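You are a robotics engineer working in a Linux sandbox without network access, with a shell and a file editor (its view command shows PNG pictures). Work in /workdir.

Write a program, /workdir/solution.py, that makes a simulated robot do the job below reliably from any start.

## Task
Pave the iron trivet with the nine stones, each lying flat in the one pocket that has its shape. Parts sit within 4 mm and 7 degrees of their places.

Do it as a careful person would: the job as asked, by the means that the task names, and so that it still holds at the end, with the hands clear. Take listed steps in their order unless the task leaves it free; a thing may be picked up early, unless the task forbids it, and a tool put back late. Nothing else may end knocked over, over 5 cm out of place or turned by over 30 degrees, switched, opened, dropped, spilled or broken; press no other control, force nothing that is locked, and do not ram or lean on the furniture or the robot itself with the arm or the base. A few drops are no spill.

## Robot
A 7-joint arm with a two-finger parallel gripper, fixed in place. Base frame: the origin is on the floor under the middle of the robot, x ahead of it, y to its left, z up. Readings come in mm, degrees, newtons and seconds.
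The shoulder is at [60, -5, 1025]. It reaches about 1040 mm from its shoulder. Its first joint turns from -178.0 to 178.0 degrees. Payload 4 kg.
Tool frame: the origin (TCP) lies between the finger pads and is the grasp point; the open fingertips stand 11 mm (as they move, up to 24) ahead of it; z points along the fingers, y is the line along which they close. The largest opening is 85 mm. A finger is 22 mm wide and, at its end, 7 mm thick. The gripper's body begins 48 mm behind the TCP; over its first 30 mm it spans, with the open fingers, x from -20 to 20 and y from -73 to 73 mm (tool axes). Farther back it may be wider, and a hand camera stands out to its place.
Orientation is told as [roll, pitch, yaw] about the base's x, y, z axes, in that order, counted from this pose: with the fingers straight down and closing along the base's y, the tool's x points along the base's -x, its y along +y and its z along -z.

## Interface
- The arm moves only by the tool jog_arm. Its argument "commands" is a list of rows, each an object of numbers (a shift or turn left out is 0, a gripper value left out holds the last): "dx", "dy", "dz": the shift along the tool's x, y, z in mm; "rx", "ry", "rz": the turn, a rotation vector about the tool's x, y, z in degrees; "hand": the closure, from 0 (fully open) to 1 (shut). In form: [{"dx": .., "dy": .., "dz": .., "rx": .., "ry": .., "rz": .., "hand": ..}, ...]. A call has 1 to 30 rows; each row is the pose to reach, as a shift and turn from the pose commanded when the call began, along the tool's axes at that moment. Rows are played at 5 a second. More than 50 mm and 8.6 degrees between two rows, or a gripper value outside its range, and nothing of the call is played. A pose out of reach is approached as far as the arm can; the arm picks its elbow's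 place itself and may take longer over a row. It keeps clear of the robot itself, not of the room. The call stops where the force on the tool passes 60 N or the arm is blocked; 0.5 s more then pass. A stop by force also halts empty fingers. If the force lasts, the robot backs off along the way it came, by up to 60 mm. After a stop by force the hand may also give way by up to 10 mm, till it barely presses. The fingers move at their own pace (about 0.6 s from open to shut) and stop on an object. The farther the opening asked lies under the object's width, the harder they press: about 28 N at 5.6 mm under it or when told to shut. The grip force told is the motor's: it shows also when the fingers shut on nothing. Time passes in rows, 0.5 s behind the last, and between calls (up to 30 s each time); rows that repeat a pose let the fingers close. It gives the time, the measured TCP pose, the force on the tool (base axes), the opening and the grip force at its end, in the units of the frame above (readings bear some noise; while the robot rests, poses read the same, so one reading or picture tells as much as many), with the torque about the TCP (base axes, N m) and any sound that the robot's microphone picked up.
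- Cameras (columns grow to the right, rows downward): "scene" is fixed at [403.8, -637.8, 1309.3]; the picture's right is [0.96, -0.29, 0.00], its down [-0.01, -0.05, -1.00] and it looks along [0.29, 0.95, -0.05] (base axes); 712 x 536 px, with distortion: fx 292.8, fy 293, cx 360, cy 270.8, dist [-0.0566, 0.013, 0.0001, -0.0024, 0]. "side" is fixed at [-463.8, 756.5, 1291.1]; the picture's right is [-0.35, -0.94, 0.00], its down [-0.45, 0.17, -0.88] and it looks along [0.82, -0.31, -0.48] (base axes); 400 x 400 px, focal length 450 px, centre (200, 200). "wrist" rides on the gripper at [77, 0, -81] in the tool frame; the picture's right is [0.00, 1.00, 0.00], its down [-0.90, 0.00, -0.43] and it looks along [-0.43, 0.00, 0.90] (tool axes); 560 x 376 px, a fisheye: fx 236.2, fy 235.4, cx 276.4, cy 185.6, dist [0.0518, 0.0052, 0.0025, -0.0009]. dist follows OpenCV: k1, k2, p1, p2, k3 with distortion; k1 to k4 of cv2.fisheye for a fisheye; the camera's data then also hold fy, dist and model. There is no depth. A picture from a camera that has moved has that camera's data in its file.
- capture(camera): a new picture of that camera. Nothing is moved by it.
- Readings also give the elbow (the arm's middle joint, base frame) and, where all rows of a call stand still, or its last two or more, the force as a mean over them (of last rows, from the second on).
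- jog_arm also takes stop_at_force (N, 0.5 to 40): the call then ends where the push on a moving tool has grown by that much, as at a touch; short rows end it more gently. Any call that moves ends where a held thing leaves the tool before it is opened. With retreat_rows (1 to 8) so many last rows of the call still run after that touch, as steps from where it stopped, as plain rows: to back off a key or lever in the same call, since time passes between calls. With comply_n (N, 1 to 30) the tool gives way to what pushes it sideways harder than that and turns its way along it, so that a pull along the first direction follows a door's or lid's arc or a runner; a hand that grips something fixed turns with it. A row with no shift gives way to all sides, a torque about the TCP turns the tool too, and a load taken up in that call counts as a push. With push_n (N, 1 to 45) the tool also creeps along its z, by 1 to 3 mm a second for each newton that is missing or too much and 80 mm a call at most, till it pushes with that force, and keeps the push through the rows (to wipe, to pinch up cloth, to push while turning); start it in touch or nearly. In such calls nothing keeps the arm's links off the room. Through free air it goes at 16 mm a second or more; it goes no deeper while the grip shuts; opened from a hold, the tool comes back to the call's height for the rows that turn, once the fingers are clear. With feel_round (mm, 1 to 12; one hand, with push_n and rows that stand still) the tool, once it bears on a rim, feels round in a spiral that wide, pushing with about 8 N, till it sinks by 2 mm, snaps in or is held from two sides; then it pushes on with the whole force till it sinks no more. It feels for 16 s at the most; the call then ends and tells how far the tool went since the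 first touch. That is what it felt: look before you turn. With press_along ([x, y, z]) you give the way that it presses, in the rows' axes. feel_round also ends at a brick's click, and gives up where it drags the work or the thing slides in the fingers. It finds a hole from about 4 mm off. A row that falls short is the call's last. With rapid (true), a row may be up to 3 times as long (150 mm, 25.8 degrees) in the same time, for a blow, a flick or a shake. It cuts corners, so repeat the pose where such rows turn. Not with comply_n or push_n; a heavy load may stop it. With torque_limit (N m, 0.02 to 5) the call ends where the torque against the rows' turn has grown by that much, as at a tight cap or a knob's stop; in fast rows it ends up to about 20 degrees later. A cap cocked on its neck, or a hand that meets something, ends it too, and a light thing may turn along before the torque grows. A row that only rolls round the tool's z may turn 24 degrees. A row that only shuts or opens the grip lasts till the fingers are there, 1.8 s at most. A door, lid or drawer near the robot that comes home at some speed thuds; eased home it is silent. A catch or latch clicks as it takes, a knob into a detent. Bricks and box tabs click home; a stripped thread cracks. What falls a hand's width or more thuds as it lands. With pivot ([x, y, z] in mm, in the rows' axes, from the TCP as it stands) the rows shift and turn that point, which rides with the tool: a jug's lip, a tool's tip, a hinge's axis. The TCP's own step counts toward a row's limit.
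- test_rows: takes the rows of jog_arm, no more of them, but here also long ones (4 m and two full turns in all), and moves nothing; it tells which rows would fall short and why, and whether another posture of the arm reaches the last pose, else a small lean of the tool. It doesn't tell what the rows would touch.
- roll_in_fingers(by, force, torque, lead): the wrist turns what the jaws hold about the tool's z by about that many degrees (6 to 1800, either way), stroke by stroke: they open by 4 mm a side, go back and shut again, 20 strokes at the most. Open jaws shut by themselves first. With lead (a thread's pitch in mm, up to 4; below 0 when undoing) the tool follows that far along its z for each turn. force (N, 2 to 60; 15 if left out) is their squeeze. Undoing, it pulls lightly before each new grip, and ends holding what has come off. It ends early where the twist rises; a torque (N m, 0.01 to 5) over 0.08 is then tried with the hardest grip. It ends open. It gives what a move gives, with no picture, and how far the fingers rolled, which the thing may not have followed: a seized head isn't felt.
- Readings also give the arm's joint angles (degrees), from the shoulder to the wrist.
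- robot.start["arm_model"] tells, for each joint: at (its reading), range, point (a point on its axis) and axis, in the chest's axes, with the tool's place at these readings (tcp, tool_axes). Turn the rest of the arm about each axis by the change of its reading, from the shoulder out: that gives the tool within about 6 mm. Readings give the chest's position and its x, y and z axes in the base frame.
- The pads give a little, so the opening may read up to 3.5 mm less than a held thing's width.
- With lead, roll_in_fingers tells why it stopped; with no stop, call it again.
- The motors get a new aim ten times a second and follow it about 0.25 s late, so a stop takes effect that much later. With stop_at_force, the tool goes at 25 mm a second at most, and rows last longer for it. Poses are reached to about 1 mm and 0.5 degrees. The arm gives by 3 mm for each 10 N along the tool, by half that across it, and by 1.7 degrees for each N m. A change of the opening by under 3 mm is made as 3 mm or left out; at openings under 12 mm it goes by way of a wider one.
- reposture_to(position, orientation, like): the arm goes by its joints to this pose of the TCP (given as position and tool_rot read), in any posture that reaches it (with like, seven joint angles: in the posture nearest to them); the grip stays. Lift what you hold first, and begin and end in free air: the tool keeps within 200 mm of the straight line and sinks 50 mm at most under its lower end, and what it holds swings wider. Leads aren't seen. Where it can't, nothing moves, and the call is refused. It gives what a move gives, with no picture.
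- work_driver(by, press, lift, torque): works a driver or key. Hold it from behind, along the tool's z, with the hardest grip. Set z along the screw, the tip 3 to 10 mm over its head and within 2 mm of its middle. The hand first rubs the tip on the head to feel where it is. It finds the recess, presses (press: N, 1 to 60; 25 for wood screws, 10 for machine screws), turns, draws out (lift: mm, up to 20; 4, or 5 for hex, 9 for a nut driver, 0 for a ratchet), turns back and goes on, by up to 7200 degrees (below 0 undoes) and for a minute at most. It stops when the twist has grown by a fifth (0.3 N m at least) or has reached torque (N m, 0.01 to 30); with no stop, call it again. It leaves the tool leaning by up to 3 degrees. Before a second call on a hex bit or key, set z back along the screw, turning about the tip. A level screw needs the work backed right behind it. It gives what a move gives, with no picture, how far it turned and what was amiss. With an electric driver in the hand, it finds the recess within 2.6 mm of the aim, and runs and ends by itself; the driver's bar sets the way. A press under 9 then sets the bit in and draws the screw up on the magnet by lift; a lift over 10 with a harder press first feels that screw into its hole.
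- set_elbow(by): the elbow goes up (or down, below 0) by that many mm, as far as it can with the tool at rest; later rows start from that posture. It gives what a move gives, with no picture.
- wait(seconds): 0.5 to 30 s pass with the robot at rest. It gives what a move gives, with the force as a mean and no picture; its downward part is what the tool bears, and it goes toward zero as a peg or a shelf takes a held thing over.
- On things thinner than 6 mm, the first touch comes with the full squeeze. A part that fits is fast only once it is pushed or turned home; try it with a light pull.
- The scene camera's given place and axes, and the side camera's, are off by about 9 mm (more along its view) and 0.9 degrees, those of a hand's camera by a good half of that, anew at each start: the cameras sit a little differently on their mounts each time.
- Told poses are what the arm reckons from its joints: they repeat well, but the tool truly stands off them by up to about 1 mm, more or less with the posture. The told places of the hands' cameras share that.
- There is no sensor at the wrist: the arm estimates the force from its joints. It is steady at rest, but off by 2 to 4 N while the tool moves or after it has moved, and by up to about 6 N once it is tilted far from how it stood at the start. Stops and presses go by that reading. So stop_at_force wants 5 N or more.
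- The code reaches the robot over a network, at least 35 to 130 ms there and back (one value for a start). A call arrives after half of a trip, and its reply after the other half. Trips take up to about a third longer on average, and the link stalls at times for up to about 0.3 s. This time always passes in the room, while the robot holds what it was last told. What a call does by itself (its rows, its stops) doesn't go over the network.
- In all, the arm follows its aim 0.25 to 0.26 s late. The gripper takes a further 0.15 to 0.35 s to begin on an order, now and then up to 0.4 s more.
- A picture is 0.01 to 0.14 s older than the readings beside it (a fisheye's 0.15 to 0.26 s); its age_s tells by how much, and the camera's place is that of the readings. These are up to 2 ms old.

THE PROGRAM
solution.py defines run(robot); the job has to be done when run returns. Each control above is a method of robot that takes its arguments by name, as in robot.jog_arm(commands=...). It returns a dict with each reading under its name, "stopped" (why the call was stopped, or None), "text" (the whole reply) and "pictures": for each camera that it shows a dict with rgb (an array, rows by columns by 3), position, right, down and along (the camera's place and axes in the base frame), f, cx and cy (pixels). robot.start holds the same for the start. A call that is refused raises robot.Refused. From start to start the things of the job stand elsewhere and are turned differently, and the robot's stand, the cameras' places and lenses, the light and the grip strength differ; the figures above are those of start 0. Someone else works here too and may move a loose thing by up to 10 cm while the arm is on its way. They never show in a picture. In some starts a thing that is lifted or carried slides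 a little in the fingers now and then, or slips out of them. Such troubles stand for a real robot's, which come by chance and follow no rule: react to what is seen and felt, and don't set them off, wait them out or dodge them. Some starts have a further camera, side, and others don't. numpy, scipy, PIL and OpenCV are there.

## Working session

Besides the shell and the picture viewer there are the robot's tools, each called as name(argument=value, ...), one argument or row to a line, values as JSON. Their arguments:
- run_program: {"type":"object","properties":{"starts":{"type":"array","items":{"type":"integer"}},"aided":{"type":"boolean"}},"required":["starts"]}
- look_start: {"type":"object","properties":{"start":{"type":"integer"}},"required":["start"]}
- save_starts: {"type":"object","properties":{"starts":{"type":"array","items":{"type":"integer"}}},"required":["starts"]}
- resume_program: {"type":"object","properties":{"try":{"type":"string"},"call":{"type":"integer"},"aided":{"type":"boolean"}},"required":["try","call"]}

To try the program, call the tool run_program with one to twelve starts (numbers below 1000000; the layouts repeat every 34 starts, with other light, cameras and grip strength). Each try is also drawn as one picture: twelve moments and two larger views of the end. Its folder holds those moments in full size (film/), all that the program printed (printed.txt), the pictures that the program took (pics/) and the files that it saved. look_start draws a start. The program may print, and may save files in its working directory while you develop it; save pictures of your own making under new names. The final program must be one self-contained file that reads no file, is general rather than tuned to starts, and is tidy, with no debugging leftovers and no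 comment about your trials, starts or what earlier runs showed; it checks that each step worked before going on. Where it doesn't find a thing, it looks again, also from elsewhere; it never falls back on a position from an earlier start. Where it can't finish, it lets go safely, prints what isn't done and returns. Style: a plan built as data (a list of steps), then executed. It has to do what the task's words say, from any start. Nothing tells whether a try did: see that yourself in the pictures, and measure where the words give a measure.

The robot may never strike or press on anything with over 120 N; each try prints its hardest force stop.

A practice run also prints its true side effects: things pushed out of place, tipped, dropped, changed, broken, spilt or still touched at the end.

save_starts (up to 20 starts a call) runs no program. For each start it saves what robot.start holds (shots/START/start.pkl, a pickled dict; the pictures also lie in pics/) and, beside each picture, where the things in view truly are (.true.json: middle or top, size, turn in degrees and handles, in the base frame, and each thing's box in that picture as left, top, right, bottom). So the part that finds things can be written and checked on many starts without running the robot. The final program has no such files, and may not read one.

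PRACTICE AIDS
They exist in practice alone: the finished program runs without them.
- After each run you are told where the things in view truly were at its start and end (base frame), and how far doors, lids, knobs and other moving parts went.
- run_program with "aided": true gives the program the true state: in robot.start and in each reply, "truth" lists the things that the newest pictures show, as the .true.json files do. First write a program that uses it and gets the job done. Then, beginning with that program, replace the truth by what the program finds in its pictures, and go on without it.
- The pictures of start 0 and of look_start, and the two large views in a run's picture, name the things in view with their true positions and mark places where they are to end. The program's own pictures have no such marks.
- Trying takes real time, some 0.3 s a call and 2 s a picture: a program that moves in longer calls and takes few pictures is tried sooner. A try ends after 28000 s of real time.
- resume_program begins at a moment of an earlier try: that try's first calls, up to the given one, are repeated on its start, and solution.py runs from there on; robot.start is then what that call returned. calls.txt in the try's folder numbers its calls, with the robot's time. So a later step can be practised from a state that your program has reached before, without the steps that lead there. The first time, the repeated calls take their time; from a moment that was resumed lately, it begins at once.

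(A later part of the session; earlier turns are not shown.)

View /tmp/v/a.jpg

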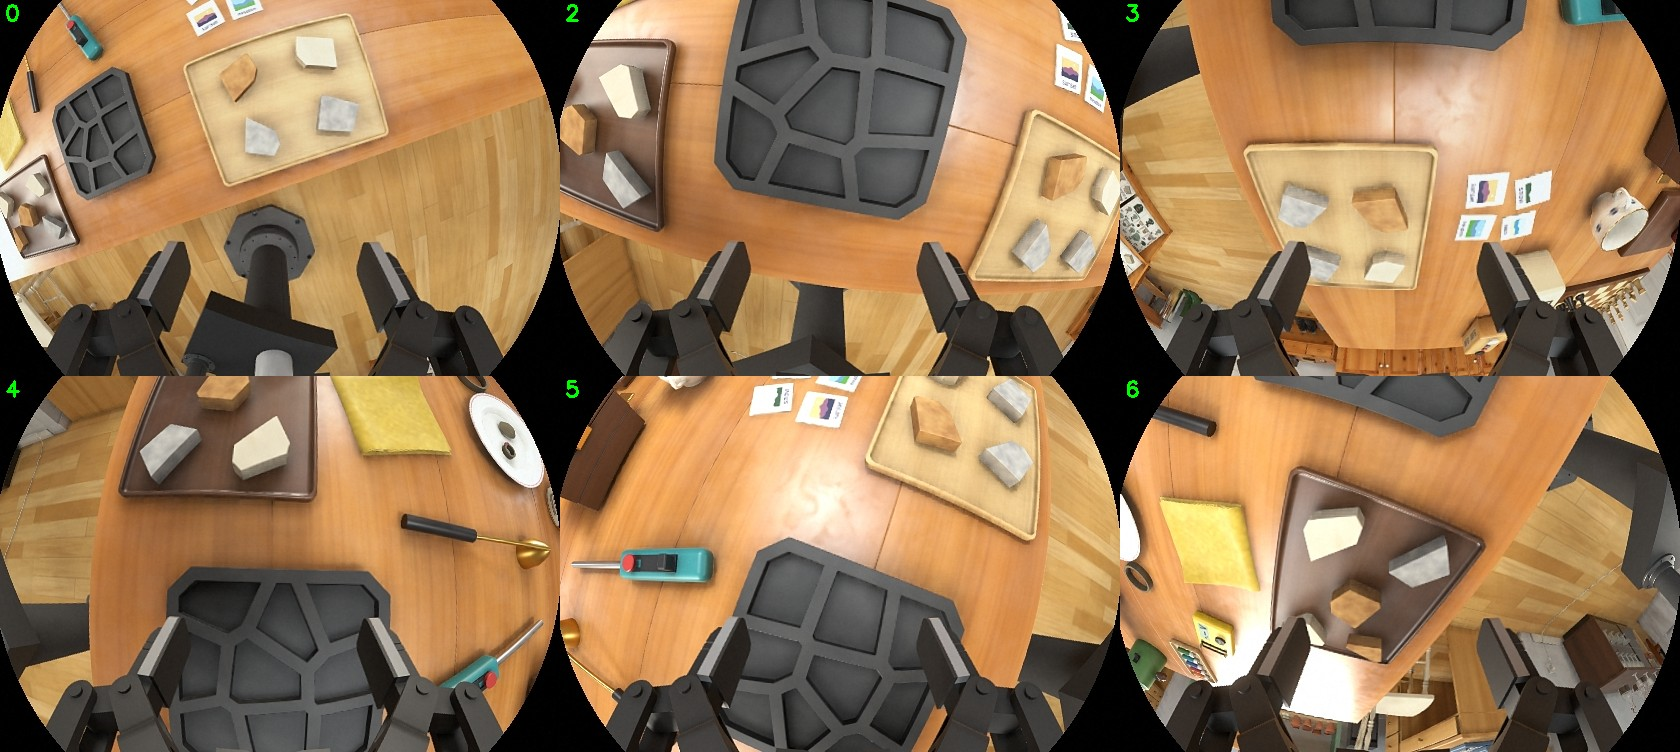

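```bash
cd /workdir/dev && wc -l p*.py build.sh && cat build.sh && cat p1_parts.py p2_vision.py
```

```text
  212 p1_parts.py
  209 p2_vision.py
  171 p3_arm.py
   68 p4_grips.py
  634 p5_job.py
   38 p9_debug.py
    5 build.sh
 1337 total
#!/bin/bash
cd /workdir/dev
if [ "$1" = final ]; then cat p1_parts.py p2_vision.py p3_arm.py p4_grips.py p5_job.py | grep -v '# DBG$' > ../solution.py
else cat p1_parts.py p2_vision.py p3_arm.py p4_grips.py p5_job.py p9_debug.py $1 > ../solution.py; fi
python3 -m py_compile ../solution.py && wc -l ../solution.py; rm -rf ../__pycache__
"""Pave the iron trivet: find the nine stones with the hand camera and seat each in its pocket.

Lengths are in mm, angles in degrees, and poses are 4 x 4 matrices in the base frame.
"""
from collections import namedtuple

import cv2
import numpy as np
from scipy import fft
from scipy.spatial.transform import Rotation

# ---------------------------------------------------------------------------- the parts

# The trivet's drawing, seen from above, about the middle of its top face.
TRIVET_OUTLINE = [(99, -77.7), (99, 77.7), (77.7, 99), (-77.7, 99),
                  (-99, 77.7), (-99, -77.7), (-77.7, -99), (77.7, -99)]
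POCKETS = {
    "grey corner": [(-72.6, 87.2), (-87.2, 72.6), (-87.2, 22.0), (-36.6, 43.7), (-51.3, 87.2)],
    "brown shield": [(-38.9, 87.2), (-24.6, 43.9), (-10.3, 31.3), (16.8, 32.7), (19.8, 35.4), (11.6, 87.2)],
    "beige corner": [(23.2, 87.2), (30.4, 39.4), (87.2, 39.8), (87.2, 72.6), (72.6, 87.2)],
    "brown wedge": [(-87.2, 9.3), (-87.2, -2.8), (-49.0, -18.9), (-19.9, 24.5), (-30.5, 33.9)],
    "beige centre": [(-9.0, 19.8), (-39.6, -26.1), (-32.7, -36.3), (14.6, -41.0), (20.2, -32.8), (14.2, 20.9)],
    "grey block": [(27.5, 27.7), (25.0, 25.3), (31.0, -27.7), (87.2, -17.2), (87.2, 28.2)],
    "beige long": [(-87.2, -15.5), (-87.2, -72.6), (-72.6, -87.2), (-58.1, -87.2), (-42.6, -42.6), (-50.5, -30.8)],
    "grey trapezium": [(-32.0, -48.1), (-45.4, -87.2), (24.7, -87.2), (13.3, -52.5)],
    "brown corner": [(29.6, -39.7), (23.8, -48.2), (37.0, -87.2), (72.6, -87.2), (87.2, -72.6), (87.2, -29.0)],
}
TRIVET_HEIGHT = 18.0
POCKET_DEPTH = 10.0
STONE_HEIGHT = 20.0
PLAY = 1.2              # between a stone and each wall of its pocket
TRAY_FLOOR = 5.0        # over the table
TRAY_RIM = 12.0

# ---------------------------------------------------------------------------- geometry


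def pose_of(position=(0, 0, 0), turn=(0, 0, 0)):
    """The pose with this position and rotation vector."""
    pose = np.eye(4)
    pose[:3, :3] = cv2.Rodrigues(np.radians(np.asarray(turn, float)))[0]
    pose[:3, 3] = position
    return pose


def inverse(pose):
    return np.linalg.inv(pose)


def apply(pose, points):
    return np.asarray(points, float) @ pose[:3, :3].T + pose[:3, 3]


def turn_of(pose):
    return Rotation.from_matrix(pose[:3, :3]).as_rotvec(degrees=True)


def raised(pose, by):
    return pose_of((0, 0, by)) @ pose


def bearing(vector):
    return np.degrees(np.arctan2(vector[1], vector[0]))


def wrap(angle):
    return (angle + 180) % 360 - 180


def unit(vectors):
    return vectors / np.maximum(np.linalg.norm(vectors, axis=-1, keepdims=True), 1e-9)


def tilt_of(pose):
    return np.degrees(np.arccos(np.clip(pose[2, 2], -1, 1)))


def levelled(pose):
    """The same pose without its tilt."""
    return pose_of(pose[:3, 3], (0, 0, bearing(pose[:3, 0])))


def outward_normals(polygon):
    along = unit(np.roll(polygon, -1, 0) - polygon)
    return np.column_stack([along[:, 1], -along[:, 0]])


def inset(polygon, by):
    normals = outward_normals(polygon)
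    offsets = (normals * polygon).sum(1) - by
    return np.array([np.linalg.solve(normals[[i - 1, i]], offsets[[i - 1, i]]) for i in range(len(polygon))])


def centroid(polygon):
    following = np.roll(polygon, -1, 0)
    weights = polygon[:, 0] * following[:, 1] - polygon[:, 1] * following[:, 0]
    return weights @ (polygon + following) / (3 * weights.sum())


def outline_samples(polygon, spacing, margin=1.2):
    """Points along a polygon's sides with each side's direction and outward normal, all in 3D."""
    rows = []
    for start, end, normal in zip(polygon, np.roll(polygon, -1, 0), outward_normals(polygon)):
        length = np.linalg.norm(end - start)
        if length > 2 * margin + 1:
            along = (end - start) / length
            for s in np.linspace(margin, length - margin, max(2, int(length / spacing))):
                rows.append([(*(start + s * along), 0), (*along, 0), (*normal, 0)])
    return np.array(rows).transpose(1, 0, 2)


class Prism:
    """An upright convex prism whose top face lies at z = 0."""

    def __init__(self, polygon, height):
        self.polygon = np.array(polygon, float)
        self.height = height
        self.normals = outward_normals(self.polygon)
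        self.offsets = (self.normals * self.polygon).sum(1)
        self.top = np.column_stack([self.polygon, np.zeros(len(self.polygon))])
        self.bottom = self.top - (0, 0, height)
        self.skin = np.vstack([np.linspace(corners, np.roll(corners, -1, 0), 5).reshape(-1, 3)
                               for corners in (self.top, self.bottom)])

    def distance(self, pose, points):
        """How far the points are outside the prism at least; below zero inside it."""
        local = apply(inverse(pose), points)
        sides = (local[..., :2] @ self.normals.T - self.offsets).max(-1)
        return np.maximum(sides, np.maximum(local[..., 2], -self.height - local[..., 2]))


# Sample points on a part's edges. "wall" is the normal of the upright face at the edge and "across" leads to that
# face's other edge. "kind" tells how the edge shows: see Picture.edges.
Wire = namedtuple("Wire", "points along wall across kind")
TOP, FOOT, RIM, BORDER = range(4)


def wire_of(*runs):
    return Wire(*(np.concatenate(column) for column in zip(*runs)))


def edge_run(polygon, spacing, kind, z, across):
    points, along, normal = outline_samples(np.array(polygon, float), spacing)
    count = len(points)
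    return (points + (0, 0, z), along, -normal if kind == RIM else normal,
            np.tile((0, 0, across), (count, 1)), np.full(count, kind))


class Stone(Prism):
    """A stone, in a frame at the middle of its top face that has the trivet's axes once it is seated."""

    def __init__(self, name):
        self.name = name
        self.pocket = np.array(POCKETS[name], float)
        outline = inset(self.pocket, PLAY)
        middle = centroid(outline)
        super().__init__(outline - middle, STONE_HEIGHT)
        self.seat = pose_of((*middle, STONE_HEIGHT - POCKET_DEPTH))
        self.wire = wire_of(edge_run(self.polygon, 1.5, TOP, 0, -STONE_HEIGHT),
                            edge_run(self.polygon, 3.0, FOOT, -STONE_HEIGHT, STONE_HEIGHT))


STONES = [Stone(name) for name in POCKETS]
TRIVET = Prism(TRIVET_OUTLINE, TRIVET_HEIGHT)


def trivet_wire(filled=()):
    """The trivet's border and the rims of its empty pockets."""
    return wire_of(edge_run(TRIVET_OUTLINE, 2.5, BORDER, 0, -TRIVET_HEIGHT),
                   *(edge_run(stone.pocket, 2.5, RIM, 0, -POCKET_DEPTH) for stone in STONES if stone not in filled))


# ---------------------------------------------------------------------------- the hand

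FULL_OPENING = 85.0
FINGER_HALF_WIDTH = 11.0
FINGER_THICKNESS = 7.0
CAMERA_ON_TOOL = np.array([77.0, 0.0, -81.0])
TOOL_DOWN = np.diag([-1.0, 1.0, -1.0, 1.0])


def tip_length(opening):
    """How far the fingertips stand ahead of the TCP; they swing on 57 mm links."""
    return np.sqrt(57.15 ** 2 - (opening / 2 - 4.9) ** 2) - 32.6


def box_points(x, y, z, counts=(4, 2, 4)):
    grid = np.meshgrid(*(np.linspace(*span, count) for span, count in zip((x, y, z), counts)))
    return np.stack(grid, -1).reshape(-1, 3)


def hand_shapes(opening):
    """Convex clouds of points, in the tool frame, that cover the fingers, their links and the palm."""
    half, tip = opening / 2, tip_length(opening)
    finger = box_points((-FINGER_HALF_WIDTH, FINGER_HALF_WIDTH), (half - 0.5, half + FINGER_THICKNESS + 1),
                        (tip - 40, tip))
    knuckle = np.vstack([box_points((-8, 8), (half + 5, half + 12), (tip - 36, tip - 10)),
                         box_points((-18, 18), (half + 1, half + 24), (tip - 56, tip - 40))])
    links = np.vstack([box_points((-20, 20), (half + 1, half + 31), (tip - 52, tip - 46)),
                       box_points((-20, 20), (5, 60), (-85, -75))])
    palm = box_points((-32, 32), (-45, 45), (-85, -58), (3, 5, 2))
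    return [shape * (1, side, 1) for shape in (finger, knuckle, links) for side in (1, -1)] + [palm]


def told_pose(reading):
    pose = np.eye(4)
    pose[:3, :3] = Rotation.from_euler("xyz", reading["tool_rot"], degrees=True).as_matrix()
    pose = pose @ TOOL_DOWN
    pose[:3, 3] = reading["position"]
    return pose


# ---------------------------------------------------------------------------- seeing

Edges = namedtuple("Edges", "points pixels normals weights offsets")
Fit = namedtuple("Fit", "pose score seen")


class Picture:
    """A picture of the hand's fisheye camera. "mount" corrects the camera's told pose."""

    def __init__(self, data, reading, mount):
        self.data = data
        self.tool = told_pose(reading)
        self.told = np.eye(4)
        self.told[:3, :3] = Rotation.from_matrix(
            np.column_stack([data["right"], data["down"], data["along"]])).as_matrix()
        self.told[:3, 3] = data["position"]
        self.opening = reading["opening"]
        self.image = cv2.GaussianBlur(data["rgb"].astype(np.float32), (0, 0), 0.6)
        lit = (self.image.max(2) > 12).astype(np.uint8)
        self.in_lens = np.zeros_like(lit)
        cv2.fillConvexPoly(self.in_lens, cv2.convexHull(cv2.findNonZero(cv2.erode(lit, np.ones((3, 3))))), 1)
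        self.in_lens = cv2.erode(self.in_lens, np.ones((7, 7)), borderValue=0)
        self.set_mount(mount)

    def set_mount(self, mount):
        self.camera = self.told @ mount
        self.clear = self.without([apply(self.tool, shape) for shape in hand_shapes(self.opening)], self.in_lens)

    def project(self, points, camera=None):
        camera = self.camera if camera is None else camera
        local = (points - camera[:3, 3]) @ camera[:3, :3]
        radius = np.maximum(np.hypot(local[..., 0], local[..., 1]), 1e-9)
        angle = np.minimum(np.arctan2(radius, local[..., 2]), 1.5)
        scale = angle * np.polyval([*self.data["dist"][::-1], 1], angle ** 2) / radius
        return np.stack([self.data["f"] * scale * local[..., 0] + self.data["cx"],
                         self.data["fy"] * scale * local[..., 1] + self.data["cy"]], -1)

    def without(self, clouds, mask=None):
        """The mask of usable pixels, less what these convex clouds of points cover."""
        covered = np.zeros_like(self.in_lens)
        for cloud in clouds:
            cv2.fillConvexPoly(covered, cv2.convexHull(np.round(self.project(cloud)).astype(np.int32)), 1)
        return (self.clear if mask is None else mask) * (1 - cv2.dilate(covered, np.ones((7, 7))))

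    @staticmethod
    def sample(image, pixels, interpolation=cv2.INTER_LINEAR):
        return cv2.remap(image, pixels.astype(np.float32), None, interpolation)

    def usable(self, points, mask):
        return self.sample(mask, self.project(points)[None], cv2.INTER_NEAREST)[0] > 0

    def edges(self, wire, pose, reach, mask, camera=None):
        """Searches up to "reach" pixels to both sides of each visible wire point for the edge in the picture.

        A stone's TOP edges always show and its FOOT edges under the walls that face the camera. The trivet's BORDER
        counts where its wall is hidden. A pocket's RIM and the BORDER are darker on their inner side.
        """
        camera = self.camera if camera is None else camera
        eye = apply(inverse(pose), camera[:3, 3])
        facing = ((eye - wire.points) * wire.wall).sum(1) > 0
        pixels, ahead, other, outside = self.project(
            apply(pose, [wire.points, wire.points + 0.2 * wire.along, wire.points + wire.across,
                         wire.points + 0.2 * np.cross(wire.along, (0, 0, 1))]), camera)
        along = unit(ahead - pixels)
        normals = along[:, ::-1] * (1, -1)
        normals *= np.sign(((outside - pixels) * normals).sum(1, keepdims=True))
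        thin_wall = facing & (np.abs(((other - pixels) * normals).sum(1)) < 3)
        keep = self.sample(mask, pixels[None], cv2.INTER_NEAREST)[0] > 0
        keep &= np.choose(wire.kind, [True, facing & ~thin_wall, ~thin_wall, ~facing])
        if keep.sum() < 8:
            return None
        pixels, along, normals, kind = pixels[keep], along[keep], normals[keep], wire.kind[keep]

        steps = np.arange(-reach - 1.5, reach + 1.6, 0.5)
        line = pixels[:, None] + normals[:, None] * steps[:, None]
        profile = sum(self.sample(self.image, line + shift * along[:, None]) for shift in (-1.2, 0, 1.2)) / 3
        change = profile[:, 3:] - profile[:, :-3]
        steps = (steps[3:] + steps[:-3]) / 2
        strength = np.where(kind[:, None] >= RIM, np.maximum(change.mean(2), 0) * 2,
                            np.sqrt((change ** 2).mean(2)))
        inner = strength[:, 1:-1]
        peaks = (inner >= strength[:, :-2]) & (inner > strength[:, 2:])
        merit = peaks * inner / (inner + 12) * np.exp(-0.5 * (steps[1:-1] / reach) ** 2)
        best, rows = merit.argmax(1) + 1, np.arange(len(pixels))
        before, peak, after = (strength[rows, best + i] for i in (-1, 0, 1))
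        offsets = steps[best] + 0.25 * np.clip((after - before) / np.maximum(2 * peak - before - after, 1e-6), -1, 1)
        weights = peaks.any(1) * peak ** 2 / (peak ** 2 + 4.0 ** 2)
        weights *= np.where(thin_wall[keep], 0.8, 1)
        return Edges(wire.points[keep], pixels + normals * offsets[:, None], normals, weights, offsets)

    def misses(self, edges, pose, camera=None):
        """How many pixels each measured edge lies off its wire point."""
        return ((self.project(apply(pose, edges.points), camera) - edges.pixels) * edges.normals).sum(1)

    def top_view(self, plane, half, step, mask):
        """The edges in a square of a plane as seen from above: complex numbers with twice the edge's direction."""
        ticks = np.arange(-half, half + step / 2, step / 2)
        grid = np.stack([*np.meshgrid(ticks, ticks), np.zeros((len(ticks),) * 2)], -1)
        pixels = self.project(apply(plane, grid))
        flat = cv2.GaussianBlur(self.sample(self.image, pixels), (0, 0), 1.0)
        dx, dy = (cv2.Sobel(flat, cv2.CV_32F, *order) / 4 for order in ((1, 0), (0, 1)))
        field = ((dx + 1j * dy) ** 2).mean(2)
        field *= cv2.erode(self.sample(mask, pixels, cv2.INTER_NEAREST), np.ones((3, 3))) / (np.abs(field) + 5.0 ** 2)
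        blurred = [cv2.GaussianBlur(part.astype(np.float32), (0, 0), 1.2)[::2, ::2] for part in (field.real, field.imag)]
        return blurred[0] + 1j * blurred[1]


def robust_step(misses_at, weights, start, spread, tolerance):
    """Improves the parameters, which are expected at zero within "spread", by reweighted least squares."""
    base = misses_at(start)
    slopes = np.column_stack([(misses_at(start + 0.01 * axis) - base) / 0.01 for axis in np.eye(len(start))])
    stiffness = np.diag((tolerance / np.asarray(spread, float)) ** 2)
    change = np.zeros(len(start))
    for _ in range(5):
        trust = weights / (1 + ((base + slopes @ change) / tolerance) ** 2) ** 1.5
        weighted = slopes.T * trust
        change = -np.linalg.solve(weighted @ slopes + stiffness, weighted @ base + stiffness @ start)
    return start + change


def agreement(edges):
    """The share of the visible wire that lies on an edge in the picture."""
    return float(np.mean(edges.weights * np.exp(-0.5 * (edges.offsets / 0.9) ** 2)))


# How far a fitted pose may stray from its guess: shifts along and turns about the part's own axes.
FLAT = (10, 10, 0.01, 0.01, 0.01, 10)
FLAT_ANY_HEIGHT = (10, 10, 10, 0.01, 0.01, 10)
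FREE = (10, 10, 10, 10, 10, 10)


def fit_wire(views, wire, guess, spread, reaches=(6, 4, 3, 2, 2)):
    """Fits a part's pose to its edges in one or more (picture, mask) views."""
    def moved(change):
        return guess @ pose_of(change[:3], change[3:])

    def measure(change, reach):
        found = [(picture, picture.edges(wire, moved(change), reach, mask)) for picture, mask in views]
        return [(picture, edges) for picture, edges in found if edges is not None]

    change = np.zeros(6)
    for reach in reaches:
        found = measure(change, reach)
        if not found:
            return Fit(guess, 0.0, 0.0)
        change = robust_step(lambda c: np.concatenate([picture.misses(edges, moved(c)) for picture, edges in found]),
                             np.concatenate([edges.weights for _, edges in found]), change, spread, reach / 3)
    found = measure(change, 2)
    counts = [len(edges.points) for _, edges in found]
    if not found:
        return Fit(guess, 0.0, 0.0)
    return Fit(moved(change), np.average([agreement(edges) for _, edges in found], weights=counts),
               max(counts) / np.count_nonzero(wire.kind != FOOT))


def match_outlines(picture, wire_list, plane, half, step, turn_step, count, mask):
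    """For each wire, the "count" poses in a square of the plane at which its top edges match the picture best."""
    field = picture.top_view(plane, half, step, mask)
    size = len(field)
    margin = int(max(np.abs(wire.points).max() for wire in wire_list) / step)
    shape = (fft.next_fast_len(size + margin),) * 2
    spectrum = fft.fft2(field.astype(np.complex64), shape)
    results = []
    for wire in wire_list:
        on_top = wire.kind != FOOT
        points = (wire.points[on_top] @ (1, 1j, 0)) / step
        directions = (wire.wall[on_top] @ (1, 1j, 0)) ** 2 / len(points)
        peaks = []
        for angle in np.arange(0, 360, turn_step):
            turn = np.exp(1j * np.radians(angle))
            template = np.zeros(shape, np.complex64)
            cells = tuple(np.round(part).astype(int) for part in ((points * turn).imag, (points * turn).real))
            np.add.at(template, cells, directions * turn ** 2)
            scores = fft.ifft2(spectrum * np.conj(fft.fft2(template))).real[:size, :size].copy()
            for _ in range(2):
                _, value, _, (column, row) = cv2.minMaxLoc(scores)
                peaks.append((value, column * step - half, row * step - half, angle))
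                cv2.circle(scores, (column, row), int(20 / step), 0, -1)
        chosen = []
        for peak in sorted(peaks, reverse=True):
            if len(chosen) < count and all(np.hypot(peak[1] - x, peak[2] - y) > 5 or abs(wrap(peak[3] - angle)) > 15
                                           for _, x, y, angle in chosen):
                chosen.append(peak)
        results.append([plane @ pose_of((x, y, 0), (0, 0, angle)) for _, x, y, angle in chosen])
    return results


def calibrate(sightings, wire):
    """Fits the camera's mount and the trivet's pose together to (picture, pose seen in it) from several sides.

    Returns them with the worst miss, in pixels, of any picture.
    """
    found = [(picture, picture.edges(wire, pose, 2, picture.clear)) for picture, pose in sightings]
    weights = np.concatenate([edges.weights for _, edges in found])

    def unpack(change):
        return pose_of(change[:3], change[3:6]), sightings[0][1] @ pose_of(change[6:9], (0, 0, change[9]))

    def misses_at(change):
        mount, pose = unpack(change)
        return [picture.misses(edges, pose, picture.told @ mount) for picture, edges in found]

    change = np.zeros(10)
    for tolerance in (20, 5, 1, 0.6, 0.6):
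        change = robust_step(lambda c: np.concatenate(misses_at(c)), weights, change,
                             (8, 8, 8, 1, 1, 1, 20, 20, 20, 5), tolerance)
    return (*unpack(change), max(np.percentile(np.abs(misses), 70) for misses in misses_at(change)))
```

```bash
cd /workdir/dev && cat p3_arm.py p4_grips.py p9_debug.py view.py
```

```text
# ---------------------------------------------------------------------------- the arm

SHOULDER = np.array([60.0, 0.0, 1025.0])
UPPER_ARM, FOREARM, HAND_LENGTH = 421.0, 314.5, 309.5
STRETCH_LIMIT = 726.0   # from the shoulder to the wrist
BEND_LIMIT = 16.0       # a straighter wrist may flip over
ROLL_LIMIT = 160.0


def tool_pose(position, heading, lean=0.0, side_lean=0.0):
    """Fingers down and the camera towards "heading"; "lean" swings the fingertips that way."""
    return pose_of(position, (0, 0, heading - 180)) @ TOOL_DOWN @ pose_of(turn=(side_lean, lean, 0))


def azimuth(point):
    return bearing(np.asarray(point)[:2] - SHOULDER[:2])


def distance_out(point):
    return np.linalg.norm(np.asarray(point)[:2] - SHOULDER[:2])


def toward(angle):
    return np.array([np.cos(np.radians(angle)), np.sin(np.radians(angle)), 0.0])


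def posture(tool):
    """The arm's stretch, the wrist's downward bend and the last joint's angle for a tool pose, with the elbow up."""
    to_wrist = tool[:3, 3] - HAND_LENGTH * tool[:3, 2] - SHOULDER
    stretch = np.linalg.norm(to_wrist)
    at_wrist = np.arccos(np.clip((stretch ** 2 + FOREARM ** 2 - UPPER_ARM ** 2) / (2 * stretch * FOREARM), -1, 1))
    pitch = np.arcsin(to_wrist[2] / stretch) - at_wrist
    out, up = toward(bearing(to_wrist)), np.array([0.0, 0.0, 1.0])
    forearm = np.cos(pitch) * out + np.sin(pitch) * up
    under = np.sin(pitch) * out - np.cos(pitch) * up
    bend = np.degrees(np.arctan2(tool[:3, 2] @ under, tool[:3, 2] @ forearm))
    hinge = np.cross(tool[:3, 2], forearm)
    return stretch, bend, np.degrees(np.arctan2(-hinge @ tool[:3, 0], hinge @ tool[:3, 1]))


def strain(*tools):
    """Zero where the arm takes all these poses with ease, one at its limits, and infinite beyond them."""
    worst = 0.0
    for tool in tools:
        stretch, bend, roll = posture(tool)
        worst = max(worst, 1 - (STRETCH_LIMIT - stretch) / 25, 1 - (bend - BEND_LIMIT) / 12, 1 - (112 - bend) / 8,
                    1 - (ROLL_LIMIT - abs(roll)) / 25)
    return worst if worst <= 1 else np.inf


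def within_reach(tool):
    """The pose, shifted towards or away from the robot as far as the arm needs."""
    tool = tool.copy()
    for _ in range(200):
        stretch, bend, _ = posture(tool)
        if stretch <= STRETCH_LIMIT and bend >= BEND_LIMIT:
            break
        tool[:3, 3] += toward(azimuth(tool[:3, 3])) * (-2 if stretch > STRETCH_LIMIT else 2)
    return tool


def sweep(start, goal):
    """The way between two poses, as a function of 0..1: round the robot, never rolling past the last joint's end."""
    def split(tool):
        side = azimuth(tool[:3, 3])
        heading, roll = bearing(tool[:3, 0]), posture(tool)[2]
        slant = turn_of(inverse(tool_pose((0, 0, 0), heading)) @ tool)
        return np.array([side, distance_out(tool[:3, 3]), tool[2, 3], roll + wrap(heading - side - roll), *slant])

    def at(share):
        side, out, height, twist, *slant = first + (last - first) * share
        position = (*(SHOULDER + out * toward(side))[:2], height)
        tool = tool_pose(position, side + twist) @ pose_of(turn=slant)
        return tool if share == 1 else within_reach(tool)

    first, last = split(start), split(goal)
    return at


def blend(start, goal, share):
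    difference = inverse(start) @ goal
    return start @ pose_of(difference[:3, 3] * share, turn_of(difference) * share)


def gap(first, second):
    """The distance and the angle between two poses."""
    difference = inverse(first) @ second
    return np.linalg.norm(difference[:3, 3]), np.linalg.norm(turn_of(difference))


def pace(way, step, turn_step=7.5):
    """Poses along a way, a row apart, that start and end gently."""
    shares = np.linspace(0, 1, 61)
    poses = [way(share) for share in shares]
    rows = np.cumsum([0] + [max(np.divide(gap(a, b), (step, turn_step))) + 1e-6 for a, b in zip(poses, poses[1:])])
    if rows[-1] < 1:
        return [poses[-1]]
    speeds = np.concatenate([[0.3, 0.7], np.ones(max(0, int(np.ceil(rows[-1])) - 2)), [0.7, 0.3]])
    marks = np.cumsum(speeds) / speeds.sum() * rows[-1]
    return [way(share) for share in np.interp(marks[:-1], rows, shares)] + [poses[-1]]


class Arm:
    """Moves the tool to absolute poses. The rows count from the commanded pose, which "aim" keeps track of."""

    def __init__(self, robot):
        self.robot = robot
        self.reading = robot.start
        self.aim = self.pose

    @property
    def pose(self):
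        return told_pose(self.reading)

    @property
    def opening(self):
        return self.reading["opening"]

    @property
    def gripping(self):
        return self.reading["grip_force"] > 5 and self.opening > 15

    def play(self, poses, opening=None, **options):
        """Runs through the poses; tells whether the tool came to the last one without a stop."""
        for first in range(0, len(poses), 20):
            part = poses[first:first + 20]
            rows = []
            for pose in part:
                step = inverse(self.aim) @ pose
                row = dict(zip(("dx", "dy", "dz", "rx", "ry", "rz"), map(float, (*step[:3, 3], *turn_of(step)))))
                if opening is not None:
                    row["hand"] = float(np.clip(1 - opening / FULL_OPENING, 0, 1))
                rows.append(row)
            self.reading = self.robot.jog_arm(commands=rows, **options)
            distance, angle = gap(part[-1], self.pose)
            if self.reading["stopped"] or distance > 6 or angle > 3:
                self.aim = self.pose
                return False
            self.aim = blend(part[-1], self.pose, 0.4 if distance < 2 else 0.9)
        return True

    def travel(self, goal, opening=None, step=40):
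        return self.play(pace(sweep(self.aim, goal), step) + [goal] * 2, opening)

    def line(self, goal, opening=None, step=15):
        start = self.aim
        return self.play(pace(lambda share: blend(start, goal, share), step, 5) + [goal] * 2, opening)

    def feel(self, goal, step, force=7):
        """Goes straight towards the goal until the tool touches something; tells whether it came all the way."""
        count = max(1, int(np.ceil(max(np.divide(gap(self.aim, goal), (step, 3))))))
        return self.play([blend(self.aim, goal, (i + 1) / count) for i in range(count)], stop_at_force=force)

    def set_fingers(self, opening):
        aim = self.aim
        self.play([aim] * 4, opening)
        self.aim = aim

    def in_posture(self):
        """Whether the elbow is up and the wrist unflipped, as the reach model assumes."""
        joints = self.reading["joint angles"]
        return joints[1] > -10 and abs(joints[2]) < 80 and abs(joints[4]) < 100 and joints[5] > 5

    def take_posture(self, goal):
        angles = Rotation.from_matrix((goal @ TOOL_DOWN)[:3, :3]).as_euler("xyz", degrees=True)
        self.reading = self.robot.reposture_to(
            position=goal[:3, 3].tolist(), orientation=angles.tolist(),
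            like=[float(azimuth(goal[:3, 3])), 20, 0, 85, 0, 75, float(posture(goal)[2])])
        self.aim = goal if gap(goal, self.pose)[0] < 2 else self.pose


# ---------------------------------------------------------------------------- grips

GRIP_DEPTH = 8.5        # of the fingertips under a stone's top: they stay just over the ribs
LEANS = (0, 8, 15, 20, 25, 30, 37, 45)
RELEASE = 4.5           # how much wider than the stone the fingers open among its neighbours

# "hold" is the tool's pose in the stone's frame; "cost" grows as the grip gets less sure.
Grip = namedtuple("Grip", "hold width cost")


def finger_points(opening):
    """Points on the two fingers' ends, in the tool frame."""
    tip = tip_length(opening)
    finger = box_points((-FINGER_HALF_WIDTH, FINGER_HALF_WIDTH), (opening / 2, opening / 2 + FINGER_THICKNESS),
                        (tip - 12, tip), (9, 2, 4))
    return np.vstack([finger, finger * (1, -1, 1)])


def pinches(stone):
    """Ways to pinch the outline, as (closing direction, place along the pads, cost).

    The pads bear on a side and the corner opposite, or on two sides that are nearly parallel.
    """
    corners, following = stone.polygon, np.roll(stone.polygon, -1, 0)
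    for i, normal in enumerate(stone.normals):
        along = np.array([-normal[1], normal[0]])
        corner = corners[np.argmin(corners @ normal)] @ along
        margin = min(corner - corners[i] @ along, following[i] @ along - corner)
        if margin > 2 and abs(corner) < 16:
            yield normal, 0.85 * corner, (corner / 14) ** 2 + max(0, 6 - margin) / 2
        for j in range(i):
            wedge = np.degrees(np.arccos(-normal @ stone.normals[j]))
            if wedge < 20:
                closing = unit(normal - stone.normals[j])
                along = np.array([-closing[1], closing[0]])
                low = max(corners[i] @ along, following[j] @ along)
                high = min(following[i] @ along, corners[j] @ along)
                if high - low > 24:
                    place = np.clip(0, low + 12, high - 12)
                    yield closing, place, (wedge / 9) ** 2 + (place / 14) ** 2


def grips_of(stone):
    """Every pinch from both sides and with every lean; the pads stay upright on the stone's walls."""
    border = np.linspace(stone.polygon, np.roll(stone.polygon, -1, 0), 100).reshape(-1, 2)
    pad = box_points((-FINGER_HALF_WIDTH, FINGER_HALF_WIDTH), (0, 0), (-15, 0), (23, 1, 16))
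    grips = []
    for closing, place, cost in pinches(stone):
        along = np.array([-closing[1], closing[0]])
        for lean in LEANS:
            for side in (1, -1):
                slant = tool_pose((0, 0, 0), bearing(side * along), lean)
                points = apply(slant, pad)
                height = -GRIP_DEPTH - points[:, 2].min()
                touching = points[points[:, 2] + height < 0, :2] @ along
                shift = place - touching.mean()
                between = border[(border @ along > touching.min() + shift) & (border @ along < touching.max() + shift)]
                width, middle = np.ptp(between @ closing), ((between @ closing).max() + (between @ closing).min()) / 2
                tips = pose_of((*(shift * along + middle * closing), height)) @ slant
                grips.append(Grip(tips @ pose_of((0, 0, -tip_length(width))), width, cost + (lean / 28) ** 2))
    return grips


def room(points, obstacles):
    """The least distance from the points to any (prism, pose)."""
    return min((shape.distance(pose, points).min() for shape, pose in obstacles), default=np.inf)




import pickle
def _fmt(a):
    if isinstance(a, np.ndarray) and a.shape == (4, 4):
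        return "<%.2f %.2f %.2f | %.2f %.2f %.2f>" % (*a[:3, 3], *turn_of(a))
    if isinstance(a, (float, np.floating)):
        return "%.2f" % a
    if isinstance(a, np.ndarray):
        return str(np.round(a, 2).tolist())
    if isinstance(a, (list, tuple)):
        return "[" + " ".join(_fmt(x) for x in a) + "]"
    return str(a)
def note(*a):
    print(*(_fmt(x) for x in a))
_LOG = []
_look, _run, _play = Job.look, run, Arm.play
def _dlook(self):
    r = self.robot.capture(camera="wrist")
    p = Picture(r["pictures"]["wrist"], self.arm.reading, self.mount)
    _LOG.append(dict(data=r["pictures"]["wrist"], reading={k: v for k, v in self.arm.reading.items() if k not in ("pictures", "truth")},
                     mount=self.mount, trivet=self.trivet, held=self.held and self.held.name, in_hand=self.in_hand,
                     seated={s.name: q for s, q in self.seated.items()}, loose={s.name: q for s, q in self.loose.items()}, truth=r.get("truth")))
    print("  [pic %d]" % (len(_LOG) - 1))
    return p
def _dplay(self, poses, opening=None, **o):
    ok = _play(self, poses, opening, **o)
    if not ok:
        print("  !stop", self.reading["stopped"], _fmt(inverse(poses[-1]) @ self.pose), self.reading["contact_force"], self.reading["joint angles"], self.reading["clock"])
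    extra = [l for l in self.reading["text"].split("\n") if "sound" in l or "heard" in l]
    if extra: print("  !", extra)
    return ok
Job.look, Arm.play = _dlook, _dplay
def run(robot):
    try:
        _run(robot)
    finally:
        pickle.dump(_LOG, open("log.pkl", "wb"))
import sys,pickle,cv2,numpy as np,glob
run=glob.glob(f'/workdir/runs/{int(sys.argv[1]):03d}_*')[0]; L=pickle.load(open(run+'/log.pkl','rb'))
ims=[]
for i in map(int,sys.argv[2:]):
    im=L[i]['data']['rgb'][:,:,::-1].copy(); cv2.putText(im,str(i),(5,20),0,.7,(0,255,0),2); ims.append(im)
n=3 if len(ims)>4 or len(ims)==3 else 2
while len(ims)%n: ims.append(ims[0]*0)
cv2.imwrite('/tmp/v/a.jpg',np.vstack([np.hstack(ims[i:i+n]) for i in range(0,len(ims),n)]),[1,90])
```

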